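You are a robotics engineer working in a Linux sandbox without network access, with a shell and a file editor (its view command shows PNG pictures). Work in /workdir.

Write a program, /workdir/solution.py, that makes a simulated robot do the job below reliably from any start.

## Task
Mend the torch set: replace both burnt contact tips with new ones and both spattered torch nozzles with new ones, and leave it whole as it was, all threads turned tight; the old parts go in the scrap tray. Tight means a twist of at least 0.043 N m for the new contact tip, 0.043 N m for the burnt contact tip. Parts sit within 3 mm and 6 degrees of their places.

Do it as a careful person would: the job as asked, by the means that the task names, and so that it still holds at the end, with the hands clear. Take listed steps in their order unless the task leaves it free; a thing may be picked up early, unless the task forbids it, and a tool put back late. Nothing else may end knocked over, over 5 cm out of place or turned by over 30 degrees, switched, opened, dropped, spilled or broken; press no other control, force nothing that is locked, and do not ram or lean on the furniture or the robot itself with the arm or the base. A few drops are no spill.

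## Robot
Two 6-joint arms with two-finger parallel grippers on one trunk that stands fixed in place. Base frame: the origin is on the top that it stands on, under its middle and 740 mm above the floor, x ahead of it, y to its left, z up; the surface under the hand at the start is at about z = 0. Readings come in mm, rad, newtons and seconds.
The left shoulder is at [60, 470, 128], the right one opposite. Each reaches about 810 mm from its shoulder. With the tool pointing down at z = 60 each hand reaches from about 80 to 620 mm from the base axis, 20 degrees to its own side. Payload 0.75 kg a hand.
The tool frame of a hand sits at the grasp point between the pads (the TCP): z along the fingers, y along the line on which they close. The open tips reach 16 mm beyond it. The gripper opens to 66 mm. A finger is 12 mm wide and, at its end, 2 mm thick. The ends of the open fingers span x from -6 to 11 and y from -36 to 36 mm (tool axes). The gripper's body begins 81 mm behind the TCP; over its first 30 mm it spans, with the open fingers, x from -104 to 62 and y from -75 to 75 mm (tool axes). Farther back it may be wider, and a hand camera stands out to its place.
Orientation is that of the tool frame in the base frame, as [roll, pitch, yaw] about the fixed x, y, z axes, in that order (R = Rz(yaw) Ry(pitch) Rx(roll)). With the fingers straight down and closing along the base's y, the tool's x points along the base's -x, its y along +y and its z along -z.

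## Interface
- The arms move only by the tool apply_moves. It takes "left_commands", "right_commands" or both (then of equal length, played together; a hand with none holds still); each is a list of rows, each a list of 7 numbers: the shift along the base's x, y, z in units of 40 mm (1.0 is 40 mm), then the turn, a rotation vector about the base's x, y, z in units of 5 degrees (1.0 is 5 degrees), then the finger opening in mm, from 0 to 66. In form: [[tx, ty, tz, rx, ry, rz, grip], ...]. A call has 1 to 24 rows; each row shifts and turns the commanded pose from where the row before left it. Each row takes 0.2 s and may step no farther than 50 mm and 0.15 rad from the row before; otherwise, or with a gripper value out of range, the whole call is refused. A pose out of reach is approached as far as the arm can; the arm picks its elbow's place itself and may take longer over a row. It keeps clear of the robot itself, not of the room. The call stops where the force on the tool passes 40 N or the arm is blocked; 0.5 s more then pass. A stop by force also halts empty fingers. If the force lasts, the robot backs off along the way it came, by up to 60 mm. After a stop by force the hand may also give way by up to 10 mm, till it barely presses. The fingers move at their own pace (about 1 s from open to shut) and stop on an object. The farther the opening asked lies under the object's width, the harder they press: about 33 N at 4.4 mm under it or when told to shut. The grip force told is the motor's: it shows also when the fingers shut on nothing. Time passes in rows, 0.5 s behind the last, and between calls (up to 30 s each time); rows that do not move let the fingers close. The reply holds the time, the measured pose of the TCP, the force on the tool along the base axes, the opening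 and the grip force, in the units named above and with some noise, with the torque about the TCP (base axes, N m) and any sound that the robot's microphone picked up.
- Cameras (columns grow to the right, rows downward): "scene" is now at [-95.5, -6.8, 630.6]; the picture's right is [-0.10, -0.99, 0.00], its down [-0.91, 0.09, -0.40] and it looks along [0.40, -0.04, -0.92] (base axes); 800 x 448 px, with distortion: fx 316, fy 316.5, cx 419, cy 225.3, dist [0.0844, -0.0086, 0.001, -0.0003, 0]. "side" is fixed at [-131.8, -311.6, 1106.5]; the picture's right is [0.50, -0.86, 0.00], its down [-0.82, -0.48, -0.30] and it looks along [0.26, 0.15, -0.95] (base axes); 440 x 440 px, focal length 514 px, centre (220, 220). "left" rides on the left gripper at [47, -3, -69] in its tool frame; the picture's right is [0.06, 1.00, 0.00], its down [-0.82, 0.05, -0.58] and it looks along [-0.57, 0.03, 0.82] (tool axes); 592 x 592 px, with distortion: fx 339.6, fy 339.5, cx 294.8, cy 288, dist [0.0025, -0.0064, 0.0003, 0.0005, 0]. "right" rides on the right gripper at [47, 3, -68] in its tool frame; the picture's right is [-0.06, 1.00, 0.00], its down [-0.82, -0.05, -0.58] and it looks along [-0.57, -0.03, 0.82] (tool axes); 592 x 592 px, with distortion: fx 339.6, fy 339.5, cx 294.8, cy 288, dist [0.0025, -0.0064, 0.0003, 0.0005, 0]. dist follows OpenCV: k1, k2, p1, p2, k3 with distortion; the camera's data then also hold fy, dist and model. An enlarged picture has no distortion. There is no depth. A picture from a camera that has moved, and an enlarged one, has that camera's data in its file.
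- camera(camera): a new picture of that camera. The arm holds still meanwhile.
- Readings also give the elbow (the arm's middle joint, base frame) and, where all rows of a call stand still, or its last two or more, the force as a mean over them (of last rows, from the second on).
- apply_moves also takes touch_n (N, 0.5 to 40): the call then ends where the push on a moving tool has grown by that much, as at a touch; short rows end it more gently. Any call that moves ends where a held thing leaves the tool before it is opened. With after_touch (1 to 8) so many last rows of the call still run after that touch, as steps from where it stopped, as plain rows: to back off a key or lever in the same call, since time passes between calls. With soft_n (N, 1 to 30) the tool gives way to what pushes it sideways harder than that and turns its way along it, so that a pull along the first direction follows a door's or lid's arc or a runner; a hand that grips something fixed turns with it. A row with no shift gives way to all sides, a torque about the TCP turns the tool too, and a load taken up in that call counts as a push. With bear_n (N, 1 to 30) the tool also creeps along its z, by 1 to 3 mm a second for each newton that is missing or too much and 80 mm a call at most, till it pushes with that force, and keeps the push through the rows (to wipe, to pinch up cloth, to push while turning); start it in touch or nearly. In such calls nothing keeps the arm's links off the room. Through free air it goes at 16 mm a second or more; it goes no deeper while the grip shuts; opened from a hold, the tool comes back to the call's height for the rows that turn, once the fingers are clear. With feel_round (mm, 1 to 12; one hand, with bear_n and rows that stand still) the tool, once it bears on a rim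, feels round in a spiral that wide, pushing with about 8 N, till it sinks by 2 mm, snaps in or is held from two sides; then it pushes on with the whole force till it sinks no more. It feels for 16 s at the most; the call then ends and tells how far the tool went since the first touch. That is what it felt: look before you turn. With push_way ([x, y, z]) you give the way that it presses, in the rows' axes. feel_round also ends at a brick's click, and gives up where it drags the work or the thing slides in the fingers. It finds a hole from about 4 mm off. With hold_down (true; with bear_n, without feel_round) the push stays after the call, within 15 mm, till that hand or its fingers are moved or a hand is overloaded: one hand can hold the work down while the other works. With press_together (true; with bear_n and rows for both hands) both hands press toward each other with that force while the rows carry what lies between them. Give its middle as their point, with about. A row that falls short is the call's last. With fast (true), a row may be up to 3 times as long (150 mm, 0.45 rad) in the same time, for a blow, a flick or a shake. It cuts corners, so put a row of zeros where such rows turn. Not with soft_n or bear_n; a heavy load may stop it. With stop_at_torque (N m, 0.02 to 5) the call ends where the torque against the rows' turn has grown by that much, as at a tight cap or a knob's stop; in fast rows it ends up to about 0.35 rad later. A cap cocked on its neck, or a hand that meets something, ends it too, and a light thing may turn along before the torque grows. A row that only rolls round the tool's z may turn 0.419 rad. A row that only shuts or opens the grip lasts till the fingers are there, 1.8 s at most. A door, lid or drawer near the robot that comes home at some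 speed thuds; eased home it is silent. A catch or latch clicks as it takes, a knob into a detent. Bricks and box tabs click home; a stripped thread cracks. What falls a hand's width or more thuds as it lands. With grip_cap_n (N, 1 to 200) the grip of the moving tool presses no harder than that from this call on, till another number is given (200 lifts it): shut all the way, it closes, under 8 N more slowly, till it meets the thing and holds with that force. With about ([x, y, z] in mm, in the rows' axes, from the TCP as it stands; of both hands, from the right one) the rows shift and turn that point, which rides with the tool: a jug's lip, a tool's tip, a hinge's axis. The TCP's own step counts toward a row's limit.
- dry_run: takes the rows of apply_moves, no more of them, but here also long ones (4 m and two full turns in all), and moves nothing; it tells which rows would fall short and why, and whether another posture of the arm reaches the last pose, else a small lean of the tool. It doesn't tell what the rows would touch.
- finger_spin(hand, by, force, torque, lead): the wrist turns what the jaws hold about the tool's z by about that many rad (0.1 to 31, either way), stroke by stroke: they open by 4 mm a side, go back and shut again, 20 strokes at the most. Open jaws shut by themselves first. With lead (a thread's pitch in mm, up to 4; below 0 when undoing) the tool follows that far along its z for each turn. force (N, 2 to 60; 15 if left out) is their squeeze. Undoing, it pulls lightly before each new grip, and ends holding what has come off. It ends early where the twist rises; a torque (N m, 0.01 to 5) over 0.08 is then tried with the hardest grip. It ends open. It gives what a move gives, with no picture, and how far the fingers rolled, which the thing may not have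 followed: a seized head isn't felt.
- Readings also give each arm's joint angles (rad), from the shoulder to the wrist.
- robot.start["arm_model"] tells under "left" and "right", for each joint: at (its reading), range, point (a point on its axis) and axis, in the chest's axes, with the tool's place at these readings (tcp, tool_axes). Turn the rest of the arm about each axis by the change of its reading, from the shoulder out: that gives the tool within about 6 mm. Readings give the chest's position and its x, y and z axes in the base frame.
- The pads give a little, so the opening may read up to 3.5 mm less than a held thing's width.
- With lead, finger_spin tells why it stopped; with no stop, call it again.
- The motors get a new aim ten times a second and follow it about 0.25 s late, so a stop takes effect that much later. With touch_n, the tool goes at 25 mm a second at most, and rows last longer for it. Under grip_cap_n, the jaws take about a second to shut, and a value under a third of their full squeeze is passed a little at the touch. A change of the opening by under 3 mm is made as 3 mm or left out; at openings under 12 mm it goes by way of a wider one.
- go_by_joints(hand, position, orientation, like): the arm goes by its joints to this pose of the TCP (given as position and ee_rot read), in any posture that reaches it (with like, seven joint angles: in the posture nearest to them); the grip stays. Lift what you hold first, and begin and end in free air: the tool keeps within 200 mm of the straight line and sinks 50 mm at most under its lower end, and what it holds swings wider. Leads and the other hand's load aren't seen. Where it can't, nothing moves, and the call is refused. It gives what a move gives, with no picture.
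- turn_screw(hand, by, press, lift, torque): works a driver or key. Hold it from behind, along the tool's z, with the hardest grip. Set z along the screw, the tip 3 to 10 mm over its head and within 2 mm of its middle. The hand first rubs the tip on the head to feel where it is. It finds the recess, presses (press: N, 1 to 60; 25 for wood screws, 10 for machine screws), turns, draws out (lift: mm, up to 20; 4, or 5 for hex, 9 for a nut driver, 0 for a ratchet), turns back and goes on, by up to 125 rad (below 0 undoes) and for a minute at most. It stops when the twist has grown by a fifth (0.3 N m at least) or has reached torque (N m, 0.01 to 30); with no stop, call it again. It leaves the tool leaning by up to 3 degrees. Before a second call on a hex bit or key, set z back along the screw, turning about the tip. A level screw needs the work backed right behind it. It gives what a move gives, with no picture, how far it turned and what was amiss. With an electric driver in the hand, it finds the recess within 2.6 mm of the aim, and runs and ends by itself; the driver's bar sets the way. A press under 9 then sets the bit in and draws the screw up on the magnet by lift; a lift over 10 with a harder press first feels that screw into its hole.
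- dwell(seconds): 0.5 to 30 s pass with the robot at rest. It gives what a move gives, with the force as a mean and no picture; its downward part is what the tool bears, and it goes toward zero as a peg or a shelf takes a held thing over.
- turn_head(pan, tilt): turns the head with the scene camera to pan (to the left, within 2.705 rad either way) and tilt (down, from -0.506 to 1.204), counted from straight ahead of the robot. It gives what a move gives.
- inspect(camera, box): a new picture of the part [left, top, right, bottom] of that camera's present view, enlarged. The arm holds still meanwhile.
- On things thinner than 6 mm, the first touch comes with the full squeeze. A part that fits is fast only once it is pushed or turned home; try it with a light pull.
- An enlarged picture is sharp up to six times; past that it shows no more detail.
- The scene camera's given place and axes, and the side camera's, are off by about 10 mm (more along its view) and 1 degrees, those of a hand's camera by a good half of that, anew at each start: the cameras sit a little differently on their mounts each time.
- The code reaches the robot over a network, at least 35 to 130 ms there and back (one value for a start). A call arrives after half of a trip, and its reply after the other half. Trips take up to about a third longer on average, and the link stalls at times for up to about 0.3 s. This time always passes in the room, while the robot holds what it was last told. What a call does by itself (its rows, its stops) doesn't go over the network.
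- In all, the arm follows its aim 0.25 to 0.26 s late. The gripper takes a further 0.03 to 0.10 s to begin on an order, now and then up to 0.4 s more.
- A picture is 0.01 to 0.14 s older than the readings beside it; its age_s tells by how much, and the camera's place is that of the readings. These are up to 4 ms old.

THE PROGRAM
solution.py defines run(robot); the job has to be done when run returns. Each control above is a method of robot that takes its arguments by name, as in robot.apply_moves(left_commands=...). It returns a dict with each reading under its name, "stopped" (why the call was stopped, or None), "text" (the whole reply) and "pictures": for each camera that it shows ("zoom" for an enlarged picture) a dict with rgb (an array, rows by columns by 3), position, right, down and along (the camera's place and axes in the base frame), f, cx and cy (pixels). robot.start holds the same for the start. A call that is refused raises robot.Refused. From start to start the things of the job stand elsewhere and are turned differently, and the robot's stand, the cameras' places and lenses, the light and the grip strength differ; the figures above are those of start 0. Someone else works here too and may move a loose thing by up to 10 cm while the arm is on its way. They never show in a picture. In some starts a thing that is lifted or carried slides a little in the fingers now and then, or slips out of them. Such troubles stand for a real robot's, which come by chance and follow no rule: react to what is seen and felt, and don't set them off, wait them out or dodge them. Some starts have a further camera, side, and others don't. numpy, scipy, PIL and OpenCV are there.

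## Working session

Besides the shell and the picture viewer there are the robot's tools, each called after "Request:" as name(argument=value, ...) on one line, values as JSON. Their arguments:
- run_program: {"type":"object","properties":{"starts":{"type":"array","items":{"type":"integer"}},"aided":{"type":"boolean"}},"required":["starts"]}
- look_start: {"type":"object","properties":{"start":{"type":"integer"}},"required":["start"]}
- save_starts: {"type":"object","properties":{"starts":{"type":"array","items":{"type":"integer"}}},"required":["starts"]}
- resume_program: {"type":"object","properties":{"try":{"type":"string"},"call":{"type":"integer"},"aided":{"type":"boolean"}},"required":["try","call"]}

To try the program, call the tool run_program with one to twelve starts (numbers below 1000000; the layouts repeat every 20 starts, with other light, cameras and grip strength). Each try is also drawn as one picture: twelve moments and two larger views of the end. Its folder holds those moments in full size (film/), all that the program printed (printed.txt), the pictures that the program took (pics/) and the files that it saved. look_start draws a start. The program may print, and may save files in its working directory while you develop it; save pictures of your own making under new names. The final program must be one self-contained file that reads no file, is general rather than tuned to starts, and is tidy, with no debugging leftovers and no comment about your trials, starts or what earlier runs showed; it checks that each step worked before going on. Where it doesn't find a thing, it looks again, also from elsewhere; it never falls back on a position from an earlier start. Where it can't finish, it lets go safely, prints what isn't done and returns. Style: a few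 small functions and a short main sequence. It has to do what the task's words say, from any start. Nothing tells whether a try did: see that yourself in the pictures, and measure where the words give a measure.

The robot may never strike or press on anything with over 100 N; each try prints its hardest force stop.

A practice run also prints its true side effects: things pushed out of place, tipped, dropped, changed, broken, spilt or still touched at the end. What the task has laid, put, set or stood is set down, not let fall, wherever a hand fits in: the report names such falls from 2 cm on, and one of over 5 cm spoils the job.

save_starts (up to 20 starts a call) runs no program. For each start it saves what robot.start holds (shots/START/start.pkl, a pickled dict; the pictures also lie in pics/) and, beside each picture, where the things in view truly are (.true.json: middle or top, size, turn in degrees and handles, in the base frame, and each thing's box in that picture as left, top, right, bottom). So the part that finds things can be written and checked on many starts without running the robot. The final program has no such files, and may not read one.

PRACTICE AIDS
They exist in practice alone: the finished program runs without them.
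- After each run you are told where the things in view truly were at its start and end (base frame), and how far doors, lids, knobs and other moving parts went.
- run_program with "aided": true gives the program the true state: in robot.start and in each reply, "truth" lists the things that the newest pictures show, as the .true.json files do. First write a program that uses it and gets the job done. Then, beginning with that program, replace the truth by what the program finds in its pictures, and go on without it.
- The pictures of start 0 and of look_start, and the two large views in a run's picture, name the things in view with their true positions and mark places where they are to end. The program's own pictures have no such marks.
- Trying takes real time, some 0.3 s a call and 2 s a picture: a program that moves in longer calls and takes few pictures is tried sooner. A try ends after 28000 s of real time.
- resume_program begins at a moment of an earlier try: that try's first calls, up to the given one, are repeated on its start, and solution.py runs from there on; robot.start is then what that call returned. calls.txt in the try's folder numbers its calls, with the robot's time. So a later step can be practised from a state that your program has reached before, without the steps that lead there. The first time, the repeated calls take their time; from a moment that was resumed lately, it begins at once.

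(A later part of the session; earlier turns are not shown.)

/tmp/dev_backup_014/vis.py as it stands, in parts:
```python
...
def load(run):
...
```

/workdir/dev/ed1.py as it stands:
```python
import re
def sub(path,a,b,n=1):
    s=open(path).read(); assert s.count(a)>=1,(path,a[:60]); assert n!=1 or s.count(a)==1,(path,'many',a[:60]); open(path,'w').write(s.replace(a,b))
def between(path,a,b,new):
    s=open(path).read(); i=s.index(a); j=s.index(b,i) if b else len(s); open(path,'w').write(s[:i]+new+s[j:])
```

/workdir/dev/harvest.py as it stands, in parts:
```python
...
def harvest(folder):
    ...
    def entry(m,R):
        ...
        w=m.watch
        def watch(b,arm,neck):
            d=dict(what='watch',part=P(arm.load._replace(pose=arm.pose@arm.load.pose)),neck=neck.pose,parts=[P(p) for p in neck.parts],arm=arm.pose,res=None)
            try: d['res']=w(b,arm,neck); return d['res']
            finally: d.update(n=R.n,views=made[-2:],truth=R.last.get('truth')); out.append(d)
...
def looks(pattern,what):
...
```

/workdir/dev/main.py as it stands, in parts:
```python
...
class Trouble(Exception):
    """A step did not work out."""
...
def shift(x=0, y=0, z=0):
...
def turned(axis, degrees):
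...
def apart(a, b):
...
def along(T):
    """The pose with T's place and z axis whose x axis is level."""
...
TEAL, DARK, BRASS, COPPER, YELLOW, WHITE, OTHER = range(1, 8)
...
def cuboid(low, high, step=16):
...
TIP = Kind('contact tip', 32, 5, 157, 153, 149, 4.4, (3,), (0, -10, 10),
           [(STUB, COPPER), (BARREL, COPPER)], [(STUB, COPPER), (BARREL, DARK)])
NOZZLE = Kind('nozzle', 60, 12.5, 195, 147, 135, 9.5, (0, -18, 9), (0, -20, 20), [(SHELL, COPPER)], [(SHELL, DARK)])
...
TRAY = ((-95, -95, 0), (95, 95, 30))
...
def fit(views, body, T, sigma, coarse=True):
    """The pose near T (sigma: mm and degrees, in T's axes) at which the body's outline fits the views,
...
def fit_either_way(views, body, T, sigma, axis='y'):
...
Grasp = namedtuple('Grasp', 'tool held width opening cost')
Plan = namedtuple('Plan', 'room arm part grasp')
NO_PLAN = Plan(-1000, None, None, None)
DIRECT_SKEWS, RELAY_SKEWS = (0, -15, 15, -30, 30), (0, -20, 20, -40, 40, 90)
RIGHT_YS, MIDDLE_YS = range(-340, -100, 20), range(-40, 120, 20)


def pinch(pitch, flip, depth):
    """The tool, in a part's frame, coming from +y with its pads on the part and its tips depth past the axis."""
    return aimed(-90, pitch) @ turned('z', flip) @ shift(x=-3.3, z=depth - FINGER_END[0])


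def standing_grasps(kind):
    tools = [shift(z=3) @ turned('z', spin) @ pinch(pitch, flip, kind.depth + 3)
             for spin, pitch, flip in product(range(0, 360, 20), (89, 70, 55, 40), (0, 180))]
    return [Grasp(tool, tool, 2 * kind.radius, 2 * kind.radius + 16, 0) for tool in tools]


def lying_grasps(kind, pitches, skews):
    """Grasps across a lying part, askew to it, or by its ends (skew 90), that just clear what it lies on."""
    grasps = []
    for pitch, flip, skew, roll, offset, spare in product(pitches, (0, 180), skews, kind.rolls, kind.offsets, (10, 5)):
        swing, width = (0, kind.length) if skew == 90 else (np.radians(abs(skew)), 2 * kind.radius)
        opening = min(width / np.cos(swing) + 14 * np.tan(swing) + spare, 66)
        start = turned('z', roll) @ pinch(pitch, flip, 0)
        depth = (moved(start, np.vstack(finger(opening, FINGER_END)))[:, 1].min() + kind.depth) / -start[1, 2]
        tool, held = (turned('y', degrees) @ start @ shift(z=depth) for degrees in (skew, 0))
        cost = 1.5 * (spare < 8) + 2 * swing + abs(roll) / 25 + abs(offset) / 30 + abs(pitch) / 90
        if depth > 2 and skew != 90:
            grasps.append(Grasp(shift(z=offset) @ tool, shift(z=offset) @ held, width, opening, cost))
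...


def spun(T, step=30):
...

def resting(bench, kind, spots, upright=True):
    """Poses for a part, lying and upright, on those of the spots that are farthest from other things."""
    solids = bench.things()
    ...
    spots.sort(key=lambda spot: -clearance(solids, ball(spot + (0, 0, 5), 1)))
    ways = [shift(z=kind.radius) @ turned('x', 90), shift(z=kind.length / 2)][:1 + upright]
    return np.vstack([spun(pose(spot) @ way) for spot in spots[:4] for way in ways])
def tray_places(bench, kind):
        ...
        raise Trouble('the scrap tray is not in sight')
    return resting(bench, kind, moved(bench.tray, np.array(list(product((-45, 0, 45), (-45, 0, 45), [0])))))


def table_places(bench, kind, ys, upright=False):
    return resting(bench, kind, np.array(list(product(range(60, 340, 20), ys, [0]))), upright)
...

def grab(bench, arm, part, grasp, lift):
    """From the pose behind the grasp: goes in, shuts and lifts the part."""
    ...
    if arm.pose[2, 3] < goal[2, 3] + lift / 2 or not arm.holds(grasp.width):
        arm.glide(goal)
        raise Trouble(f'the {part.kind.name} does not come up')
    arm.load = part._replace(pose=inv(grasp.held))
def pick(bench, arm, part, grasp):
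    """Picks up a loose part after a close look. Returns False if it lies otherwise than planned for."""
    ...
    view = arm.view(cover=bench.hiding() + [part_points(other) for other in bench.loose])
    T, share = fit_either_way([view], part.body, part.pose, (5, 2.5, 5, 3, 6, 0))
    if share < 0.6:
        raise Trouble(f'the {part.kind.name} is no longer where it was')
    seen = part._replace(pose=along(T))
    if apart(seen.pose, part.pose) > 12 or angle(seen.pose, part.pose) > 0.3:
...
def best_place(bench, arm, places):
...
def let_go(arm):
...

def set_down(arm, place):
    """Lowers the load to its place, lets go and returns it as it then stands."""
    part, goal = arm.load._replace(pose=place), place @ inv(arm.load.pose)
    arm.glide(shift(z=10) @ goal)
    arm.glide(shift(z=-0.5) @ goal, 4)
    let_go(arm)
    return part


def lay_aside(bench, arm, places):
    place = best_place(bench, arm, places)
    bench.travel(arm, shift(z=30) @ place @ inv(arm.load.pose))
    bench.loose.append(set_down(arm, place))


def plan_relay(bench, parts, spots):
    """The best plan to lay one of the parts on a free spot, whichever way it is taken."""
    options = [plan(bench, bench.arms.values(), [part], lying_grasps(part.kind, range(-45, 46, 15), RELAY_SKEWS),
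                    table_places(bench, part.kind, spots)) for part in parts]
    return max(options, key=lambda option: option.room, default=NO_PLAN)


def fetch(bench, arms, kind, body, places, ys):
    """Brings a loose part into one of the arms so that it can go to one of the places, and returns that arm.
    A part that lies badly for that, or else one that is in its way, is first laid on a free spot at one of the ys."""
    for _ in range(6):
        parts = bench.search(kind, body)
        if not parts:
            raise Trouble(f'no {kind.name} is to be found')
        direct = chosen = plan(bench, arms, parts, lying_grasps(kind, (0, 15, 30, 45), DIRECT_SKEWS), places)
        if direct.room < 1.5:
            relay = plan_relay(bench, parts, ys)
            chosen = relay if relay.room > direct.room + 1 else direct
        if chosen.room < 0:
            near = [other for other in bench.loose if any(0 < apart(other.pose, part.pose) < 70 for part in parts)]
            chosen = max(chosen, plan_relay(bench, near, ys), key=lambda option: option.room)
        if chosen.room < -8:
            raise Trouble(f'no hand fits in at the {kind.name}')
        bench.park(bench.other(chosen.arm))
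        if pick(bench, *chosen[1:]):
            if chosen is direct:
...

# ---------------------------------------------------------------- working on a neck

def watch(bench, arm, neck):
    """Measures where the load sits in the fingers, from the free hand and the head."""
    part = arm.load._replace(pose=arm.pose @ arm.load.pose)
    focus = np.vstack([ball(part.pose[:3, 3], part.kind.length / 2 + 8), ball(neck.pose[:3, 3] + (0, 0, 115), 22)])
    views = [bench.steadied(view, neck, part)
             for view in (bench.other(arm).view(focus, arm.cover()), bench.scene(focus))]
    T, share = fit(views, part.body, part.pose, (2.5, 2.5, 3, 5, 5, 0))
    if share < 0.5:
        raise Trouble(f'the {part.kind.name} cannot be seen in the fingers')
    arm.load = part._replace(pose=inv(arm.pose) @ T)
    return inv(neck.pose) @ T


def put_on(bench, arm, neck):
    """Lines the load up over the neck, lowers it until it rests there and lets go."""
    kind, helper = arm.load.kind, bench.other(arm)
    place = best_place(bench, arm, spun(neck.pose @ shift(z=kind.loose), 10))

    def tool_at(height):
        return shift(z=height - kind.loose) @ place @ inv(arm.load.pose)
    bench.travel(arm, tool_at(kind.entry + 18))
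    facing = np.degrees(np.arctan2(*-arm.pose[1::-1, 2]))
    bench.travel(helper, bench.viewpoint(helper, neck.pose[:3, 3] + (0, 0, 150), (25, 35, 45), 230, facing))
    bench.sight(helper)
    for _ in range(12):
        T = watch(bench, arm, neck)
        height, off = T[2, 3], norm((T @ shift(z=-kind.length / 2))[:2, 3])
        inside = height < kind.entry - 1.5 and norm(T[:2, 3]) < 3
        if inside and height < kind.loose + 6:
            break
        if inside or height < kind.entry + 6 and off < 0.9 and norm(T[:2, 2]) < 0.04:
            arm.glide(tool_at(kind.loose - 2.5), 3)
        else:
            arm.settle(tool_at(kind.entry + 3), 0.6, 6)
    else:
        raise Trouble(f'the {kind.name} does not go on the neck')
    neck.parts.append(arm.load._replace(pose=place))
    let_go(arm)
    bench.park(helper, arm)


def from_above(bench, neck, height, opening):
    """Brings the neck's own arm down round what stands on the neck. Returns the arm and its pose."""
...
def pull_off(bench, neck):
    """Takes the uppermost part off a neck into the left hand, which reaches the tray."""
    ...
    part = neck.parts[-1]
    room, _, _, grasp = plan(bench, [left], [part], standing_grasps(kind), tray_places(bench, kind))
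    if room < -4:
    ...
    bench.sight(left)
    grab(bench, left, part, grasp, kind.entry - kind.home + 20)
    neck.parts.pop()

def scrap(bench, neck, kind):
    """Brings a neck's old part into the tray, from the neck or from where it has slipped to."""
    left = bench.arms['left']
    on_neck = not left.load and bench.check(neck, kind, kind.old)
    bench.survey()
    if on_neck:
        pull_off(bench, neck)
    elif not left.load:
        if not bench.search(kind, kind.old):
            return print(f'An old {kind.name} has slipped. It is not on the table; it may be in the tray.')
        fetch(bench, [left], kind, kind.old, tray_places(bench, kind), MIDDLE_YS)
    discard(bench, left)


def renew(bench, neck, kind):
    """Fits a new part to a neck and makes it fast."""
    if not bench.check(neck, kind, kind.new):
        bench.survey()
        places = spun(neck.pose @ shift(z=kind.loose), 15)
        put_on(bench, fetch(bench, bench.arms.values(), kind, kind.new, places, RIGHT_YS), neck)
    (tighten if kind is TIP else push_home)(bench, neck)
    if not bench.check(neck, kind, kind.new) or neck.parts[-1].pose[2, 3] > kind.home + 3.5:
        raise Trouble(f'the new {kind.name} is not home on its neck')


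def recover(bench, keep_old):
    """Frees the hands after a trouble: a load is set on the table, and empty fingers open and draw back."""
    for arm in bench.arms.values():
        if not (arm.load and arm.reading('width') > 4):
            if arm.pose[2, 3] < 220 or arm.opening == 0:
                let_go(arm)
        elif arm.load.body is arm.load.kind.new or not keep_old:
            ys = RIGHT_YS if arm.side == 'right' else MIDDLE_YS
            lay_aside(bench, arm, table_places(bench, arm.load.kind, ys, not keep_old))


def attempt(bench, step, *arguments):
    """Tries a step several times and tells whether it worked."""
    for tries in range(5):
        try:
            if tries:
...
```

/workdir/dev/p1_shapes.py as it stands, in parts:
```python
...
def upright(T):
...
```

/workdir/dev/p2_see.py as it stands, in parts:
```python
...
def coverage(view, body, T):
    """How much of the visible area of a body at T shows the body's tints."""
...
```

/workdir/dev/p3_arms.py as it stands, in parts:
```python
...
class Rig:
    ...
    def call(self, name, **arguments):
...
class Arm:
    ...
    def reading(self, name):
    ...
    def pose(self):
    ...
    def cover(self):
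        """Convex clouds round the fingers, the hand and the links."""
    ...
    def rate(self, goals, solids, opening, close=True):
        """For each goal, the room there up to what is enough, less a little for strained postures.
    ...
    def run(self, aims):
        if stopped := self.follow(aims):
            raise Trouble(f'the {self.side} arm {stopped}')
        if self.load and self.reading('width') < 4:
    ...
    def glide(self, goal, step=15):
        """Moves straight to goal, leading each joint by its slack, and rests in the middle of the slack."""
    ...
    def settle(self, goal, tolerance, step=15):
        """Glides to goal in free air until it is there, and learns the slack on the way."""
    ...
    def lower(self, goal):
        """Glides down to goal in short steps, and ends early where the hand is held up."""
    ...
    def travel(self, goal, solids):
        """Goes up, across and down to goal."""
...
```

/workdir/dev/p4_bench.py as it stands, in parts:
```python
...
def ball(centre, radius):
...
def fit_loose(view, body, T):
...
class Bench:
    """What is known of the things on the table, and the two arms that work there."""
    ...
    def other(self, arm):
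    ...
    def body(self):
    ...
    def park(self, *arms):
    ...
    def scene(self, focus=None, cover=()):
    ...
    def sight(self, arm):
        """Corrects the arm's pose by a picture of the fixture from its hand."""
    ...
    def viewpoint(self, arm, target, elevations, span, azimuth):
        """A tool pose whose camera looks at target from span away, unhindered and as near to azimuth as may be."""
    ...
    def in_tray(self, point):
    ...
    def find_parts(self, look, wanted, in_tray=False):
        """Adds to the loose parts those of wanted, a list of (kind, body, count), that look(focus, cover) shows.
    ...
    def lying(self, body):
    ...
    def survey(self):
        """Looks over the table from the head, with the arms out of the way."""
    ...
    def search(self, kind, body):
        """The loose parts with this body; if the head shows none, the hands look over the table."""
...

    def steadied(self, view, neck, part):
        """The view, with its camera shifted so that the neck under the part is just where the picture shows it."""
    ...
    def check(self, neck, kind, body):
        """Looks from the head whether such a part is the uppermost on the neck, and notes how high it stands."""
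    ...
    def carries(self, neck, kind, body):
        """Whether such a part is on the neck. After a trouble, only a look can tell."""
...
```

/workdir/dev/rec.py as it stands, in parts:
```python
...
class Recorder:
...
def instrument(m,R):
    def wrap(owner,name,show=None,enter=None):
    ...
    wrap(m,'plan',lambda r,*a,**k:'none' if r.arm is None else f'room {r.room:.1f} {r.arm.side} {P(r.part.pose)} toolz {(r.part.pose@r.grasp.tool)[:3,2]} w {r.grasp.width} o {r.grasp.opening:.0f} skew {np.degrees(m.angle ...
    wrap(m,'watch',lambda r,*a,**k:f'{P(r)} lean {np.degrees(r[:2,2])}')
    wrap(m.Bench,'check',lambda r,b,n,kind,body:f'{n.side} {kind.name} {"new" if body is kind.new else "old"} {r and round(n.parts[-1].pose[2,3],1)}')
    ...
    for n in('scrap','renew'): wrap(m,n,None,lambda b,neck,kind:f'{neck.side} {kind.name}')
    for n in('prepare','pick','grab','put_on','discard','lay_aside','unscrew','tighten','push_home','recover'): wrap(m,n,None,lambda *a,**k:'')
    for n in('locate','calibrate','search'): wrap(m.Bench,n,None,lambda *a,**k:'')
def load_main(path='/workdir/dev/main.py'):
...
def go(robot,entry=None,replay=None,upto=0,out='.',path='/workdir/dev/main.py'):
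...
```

```bash
cd /workdir/dev; cat > e.py <<'E'
from ed1 import *
p='p5_job.py'
between(p,"NO_PLAN =","def pinch(",'''NO_PLAN = Plan(-1000, None, None, None)
DIRECT = (0, 15, 30, 45), (0, -15, 15, -30, 30)
RELAY = range(-45, 46, 15), (0, -20, 20, -40, 40, 90)


''')
between(p,"def standing_grasps(","def lying_grasps(",'''def standing_grasps(part):
    kind = part.kind
    waist = shift(z=kind.waist) if part.pose[2, 2] > 0 else turned('x', 180)
    tools = [waist @ turned('z', spin) @ pinch(pitch, flip, kind.depth + 3)
             for spin, pitch, flip in product(range(0, 360, 20), (89, 70, 55, 40), (0, 180))]
    return [Grasp(tool, tool, 2 * kind.radius, 2 * kind.radius + 16, 0) for tool in tools]


''')
between(p,"def table_places(","def grab(",'''def table_places(bench, arm, part):
    """Free places near the arm. An old part has to stay within reach of the left arm, which serves the tray."""
    ys = (0, 340) if arm.side == 'left' else (-340, -100) if part.body is part.kind.new else (-40, 120)
    spots = [spot for spot in product(range(60, 340, 20), range(*ys, 20)) if not bench.in_tray(spot)]
    return resting(bench, part.kind, np.array(spots), upright(part.pose))


def plan(bench, arm, part, ways, places):
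    """The grasp that leaves the most room, both at the part and at one of the places.
    ways holds the pitches and skews to try on a lying part."""
    grasps = standing_grasps(part) if upright(part.pose) else lying_grasps(part.kind, *ways)
    best, solids, taking = NO_PLAN, bench.solids(arm, part), -np.array([grasp.cost for grasp in grasps], float)
    for opening in {grasp.opening for grasp in grasps}:
        ks = [k for k, grasp in enumerate(grasps) if grasp.opening == opening]
        taking[ks] += arm.rate(part.pose @ [grasps[k].tool for k in ks], solids, opening)
    for k in np.argsort(-taking)[:40]:
        if taking[k] > best.room + 0.1:
            room = min(taking[k], arm.rate(places @ grasps[k].held, solids, grasps[k].opening).max())
            best = roomiest([best, Plan(room, arm, part, grasps[k])])
    return best


def roomiest(plans):
    return max(plans, key=lambda option: option.room, default=NO_PLAN)


''')
sub(p,'''def resting(bench, kind, spots, upright=True):
    """Poses for a part, lying and upright, on those''','''def resting(bench, kind, spots, standing):
    """Poses for a part, lying and maybe standing, on those''')
sub(p,"[:1 + upright]","[:1 + standing]")
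sub(p,"product((-45, 0, 45), (-45, 0, 45), [0])))))","product((-45, 0, 45), (-45, 0, 45), [0])))), True)")
sub(p,"    return resting(bench, part.kind, np.array(spots), upright(part.pose))","    return resting(bench, part.kind, np.array(spots), False)")
sub(p,'''        arm.glide(goal)
        raise Trouble(f'the {part.kind.name} does not come up')''','''        if arm.reading('width') > 4:
            arm.lower(goal)
        raise Trouble(f'the {part.kind.name} does not come up')''')
sub(p,'''    T, share = fit_either_way([view], part.body, part.pose, (5, 2.5, 5, 3, 6, 0))''','''    T, share = fit_loose(view, part.body, part.pose)''')
sub(p,"seen = part._replace(pose=along(T))","seen = part._replace(pose=T)")
between(p,"def set_down(","# ---------------------------------------------------------------- working on a neck",'''def set_down(arm, place):
    """Lowers the load to its place, lets go and returns it as it then stands."""
    part = arm.load._replace(pose=place)
    arm.lower(shift(z=-0.5) @ place @ inv(arm.load.pose))
    let_go(arm)
    return part


def lay_aside(bench, arm, standing=False):
    place = best_place(bench, arm, table_places(bench, arm, arm.load, standing))
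    bench.travel(arm, shift(z=35) @ place @ inv(arm.load.pose))
    bench.loose.append(set_down(arm, place))


def plan_relay(bench, parts):
    """The best plan to lay one of the parts on a free spot, whichever way it is taken."""
    return roomiest(plan(bench, arm, part, RELAY, table_places(bench, arm, part))
                    for arm, part in product(bench.arms.values(), parts))


def fetch(bench, arms, kind, body, places):
    """Brings a loose part into one of the arms so that it can go to one of the places, and returns that arm.
    A part that lies badly for that, or else one that is in its way, is first laid on a free spot."""
    for _ in range(6):
        parts = bench.search(kind, body)
        if not parts:
            raise Trouble(f'no {kind.name} is to be found')
        direct = chosen = roomiest(plan(bench, arm, part, DIRECT, places) for arm, part in product(arms, parts))
        if direct.room < 1.5:
            relay = plan_relay(bench, parts)
            chosen = relay if relay.room > direct.room + 1 else direct
        if chosen.room < 0:
            near = [other for other in bench.loose if any(0 < apart(other.pose, part.pose) < 70 for part in parts)]
            chosen = roomiest([chosen, plan_relay(bench, near)])
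        if chosen.room < -8:
            raise Trouble(f'no hand fits in at the {kind.name}')
        bench.park(bench.other(chosen.arm))
        if pick(bench, *chosen[1:]):
            if chosen is direct:
                return chosen.arm
            lay_aside(bench, chosen.arm)
    raise Trouble(f'the {kind.name} cannot be taken the right way round')


def discard(bench, arm):
    """Sets the load down in the tray, with a look before and after at whether the tray is there."""
    place = best_place(bench, arm, tray_places(bench, arm.load.kind))
    bench.travel(arm, shift(z=60) @ place @ inv(arm.load.pose))
    T, share = fit([bench.scene()], [(cuboid(*TRAY), YELLOW)], bench.tray, (4, 4, 0, 0, 0, 2), False)
    if share < 0.4 or apart(T, bench.tray) > 8:
        raise Trouble('the scrap tray has moved')
    part = set_down(arm, place)
    bench.survey()
    if not bench.in_tray(place[:3, 3]):
        raise Trouble(f'the old {part.kind.name} is not in the tray')
    bench.stow(part)


''')
sub(p,"def table_places(bench, arm, part):","def table_places(bench, arm, part, standing=False):")
sub(p,"np.array(spots), False)","np.array(spots), standing)")
between(p,"def watch(","def from_above(",'''def watch(bench, arm, neck):
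    """Measures where the load sits in the fingers, from the free hand and the head, and returns its pose."""
    part = arm.load._replace(pose=arm.pose @ arm.load.pose)
    focus = np.vstack([ball(part.pose[:3, 3], part.kind.length / 2 + 12), ball(neck.pose[:3, 3] + (0, 0, 115), 22)])
    views = [bench.steadied(view, neck, part)
             for view in (bench.other(arm).view(focus, arm.cover()), bench.scene(focus))]
    T, share = fit(views, part.body, part.pose, (2.5, 2.5, 3, 5, 5, 0))
    if share < 0.65:
        T, share = max((T, share), fit(views, part.body, part.pose, (5, 5, 8, 12, 12, 0)), key=lambda found: found[1])
    if share < 0.45:
        raise Trouble(f'the {part.kind.name} cannot be seen in the fingers')
    arm.load = part._replace(pose=inv(arm.pose) @ T)
    return T


def line_up(bench, arm, neck, place):
    """Looks and corrects until the load is at a place over the neck, with its foot on the neck's axis."""
    for _ in range(7):
        foot = inv(place) @ watch(bench, arm, neck) @ shift(z=-arm.load.kind.length / 2)
        if norm(foot[:2, 3]) < 0.9 and abs(foot[2, 3] + arm.load.kind.length / 2) < 2 and norm(foot[:2, 2]) < 0.04:
            return
        arm.settle(place @ inv(arm.load.pose), 0.6, 6)
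    raise Trouble(f'the {arm.load.kind.name} cannot be lined up with the neck')


def put_on(bench, arm, neck):
    """Lines the load up over the neck, lowers it until it rests there and lets go."""
    kind, helper = arm.load.kind, bench.other(arm)
    place = best_place(bench, arm, spun(neck.pose @ shift(z=kind.loose), 10))
    over, entry, seat, under = (shift(z=height - kind.loose) @ place
                                for height in (kind.entry + 20, kind.entry + 3, kind.seat + 3, kind.loose - 2.5))
    bench.travel(arm, over @ inv(arm.load.pose))
    facing = np.degrees(np.arctan2(*-arm.pose[1::-1, 2]))
    bench.travel(helper, bench.viewpoint(helper, neck.pose[:3, 3] + (0, 0, 150), (25, 35, 45), 230, facing))
    bench.sight(helper)
    line_up(bench, arm, neck, entry)
    for _ in range(4):
        line_up(bench, arm, neck, seat)
        arm.glide(under @ inv(arm.load.pose), 3)
        if (arm.pose @ arm.load.pose)[2, 3] < kind.seat - 1.5:
            neck.parts.append(arm.load._replace(pose=place))
            let_go(arm)
            return bench.park(helper, arm)
    raise Trouble(f'the {kind.name} does not go on the neck')


''')
sub(p,"plan(bench, [left], [part], standing_grasps(kind), tray_places(bench, kind))","plan(bench, left, part, DIRECT, tray_places(bench, kind))")
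sub(p,"kind.entry - kind.home + 20)","kind.entry - kind.home + kind.length / 2 + 5)")
between(p,"def scrap(",None,'''def scrap(bench, neck, kind):
    """Brings a neck's old part into the tray, from the neck or from where it has slipped to."""
    left = bench.arms['left']
    if not left.load:
        if bench.carries(neck, kind, kind.old):
            pull_off(bench, neck)
        elif bench.search(kind, kind.old):
            fetch(bench, [left], kind, kind.old, tray_places(bench, kind))
        else:
            return bench.look_in_tray(kind)
    discard(bench, left)


def renew(bench, neck, kind):
    """Fits a new part to a neck and makes it fast."""
    if not bench.carries(neck, kind, kind.new):
        bench.survey()
        places = spun(neck.pose @ shift(z=kind.loose), 15)
        put_on(bench, fetch(bench, bench.arms.values(), kind, kind.new, places), neck)
    (tighten if kind is TIP else push_home)(bench, neck)
    if not bench.check(neck, kind, kind.new) or neck.parts[-1].pose[2, 3] > kind.home + 3.5:
        raise Trouble(f'the new {kind.name} is not home on its neck')


def free_hands(bench, keep_old=False):
    """Sets loads down on the table, opens and draws back empty fingers, and parks the arms."""
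    bench.rig.call('dwell', seconds=1)
    for arm in bench.arms.values():
        if not arm.load or arm.reading('width') < 4:
            if arm.pose[2, 3] < 220 or arm.opening == 0:
                let_go(arm)
        elif arm.load.body is arm.load.kind.new or not keep_old:
            lay_aside(bench, arm, standing=not keep_old)
    bench.park()


def attempt(bench, step, *arguments):
    """Tries a step several times, with free hands and a fresh look after each trouble, and tells whether it worked."""
    for tries in range(6):
        bench.troubled = tries > 0
        try:
            if bench.troubled and step in (scrap, renew):
                free_hands(bench, keep_old=True)
                bench.survey()
            step(bench, *arguments)
            return True
        except Trouble as trouble:
            print(f'{step.__name__}: {trouble}')
    return False


def run(robot):
    bench = Bench(robot)
    jobs = [(step, side, kind) for step, kind in ((scrap, NOZZLE), (scrap, TIP), (renew, TIP), (renew, NOZZLE))
            for side in ('right', 'left')]
    if attempt(bench, prepare):
        jobs = list(dropwhile(lambda job: attempt(bench, job[0], bench.necks[job[1] == 'right'], job[2]), jobs))
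    attempt(bench, free_hands)
    for step, side, kind in jobs:
        print(f'Not done: {step.__name__} the {side} {kind.name}.')
''')
p='p4_bench.py'
sub(p,'''    def steadied(''','''    def stow(self, part):
        """Notes a part as scrap that rides with the tray."""
        self.loose = [other for other in self.loose if other is not part]
        self.scrap.append(part._replace(pose=inv(self.tray) @ part.pose))

    def look_in_tray(self, kind):
        """Looks whether an old part that slipped has fallen into the tray."""
        self.find_parts(self.scene, [(kind, kind.old, 1)], in_tray=True)
        if not self.lying(kind.old):
            return print(f'Not done: an old {kind.name} has slipped and is not to be found.')
        self.stow(self.lying(kind.old)[0])

    def steadied(''')
p='p3_arms.py'
sub(p,"""raise Trouble(f'the {self.side} arm {stopped}')""","""raise Trouble(f"the {self.side} arm {stopped.split(';')[0]}")""")
p='rec.py'
sub(p,"'push_home','recover')","'push_home','free_hands','line_up')")
sub(p,"wrap(m,'watch',lambda r,*a,**k:f'{P(r)} lean {np.degrees(r[:2,2])}')","wrap(m,'watch',lambda r,b,a,n:f'{P(r)-P(n.pose)} lean {np.degrees(r[:2,2])}')")
E
python e.py; sh build.sh; python -m pyflakes main.py 2>&1 | head; cat > t28.py <<'E'
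from harvest import *; import vis
m,_=rec.load_main()
from collections import defaultdict
res=defaultdict(list)
for d in looks('016*','check'):
    v,=views(m,d)
    what='+'.join(sorted(t['name'] for t in d['truth'] if 'centre' in t and np.hypot(*(np.array(t['centre'][:2])-d['neck'][:2,3]))<25 and t['centre'][2]>120 and ('tip' in t['name'] or 'nozzle' in t['name'])))
    for name,kind,body in(('oldN',m.NOZZLE,m.NOZZLE.old),('newN',m.NOZZLE,m.NOZZLE.new),('oldT',m.TIP,m.TIP.old),('newT',m.TIP,m.TIP.new)):
        if len(res[what,name])>12: continue
        T,s=m.fit([v],body[-1:],d['neck']@m.shift(z=kind.home+2),(.4,.4,6,1,1,0))
        res[what,name].append((s+m.coverage(v,body[-1:],T),T[2,3]))
for k in sorted(res):
    a=np.array(res[k]); print(k,len(a),'sum',a[:,0].min().round(2),a[:,0].max().round(2),'z',a[:,1].min().round(1),a[:,1].max().round(1))
E
OMP_NUM_THREADS=1 python t28.py
```

```text
python3.13: No module named pyflakes
('', 'newN') 13 sum 0.08 0.15 z 136.2 142.0
('', 'newT') 13 sum 0.51 0.7 z 149.7 151.5
('', 'oldN') 13 sum 0.11 0.24 z 141.2 143.2
('', 'oldT') 13 sum 0.45 0.58 z 149.8 151.6
('burnt contact tip', 'newN') 6 sum 0.1 0.19 z 135.9 138.2
('burnt contact tip', 'newT') 6 sum 1.34 1.49 z 148.6 150.6
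('burnt contact tip', 'oldN') 6 sum 0.22 0.47 z 119.9 143.2
('burnt contact tip', 'oldT') 6 sum 1.66 1.79 z 148.8 150.8
('burnt contact tip+spattered torch nozzle', 'newN') 13 sum 0.84 1.24 z 134.9 136.7
('burnt contact tip+spattered torch nozzle', 'newT') 13 sum 0.51 0.7 z 149.0 161.3
('burnt contact tip+spattered torch nozzle', 'oldN') 13 sum 1.37 1.55 z 133.8 134.9
('burnt contact tip+spattered torch nozzle', 'oldT') 13 sum 0.88 1.09 z 158.4 161.8
('new contact tip', 'newN') 10 sum 0.2 0.27 z 123.5 136.3
('new contact tip', 'newT') 10 sum 1.68 1.79 z 146.8 150.0
('new contact tip', 'oldN') 10 sum 0.08 0.23 z 141.1 143.7
('new contact tip', 'oldT') 10 sum 0.14 0.77 z 148.8 150.7
('new contact tip+new torch nozzle', 'newN') 4 sum 1.93 1.95 z 134.4 136.0
('new contact tip+new torch nozzle', 'newT') 4 sum 1.07 1.11 z 159.2 161.0
('new contact tip+new torch nozzle', 'oldN') 4 sum 0.4 0.51 z 131.1 133.3
('new contact tip+new torch nozzle', 'oldT') 4 sum 0.5 0.65 z 155.9 158.1
```

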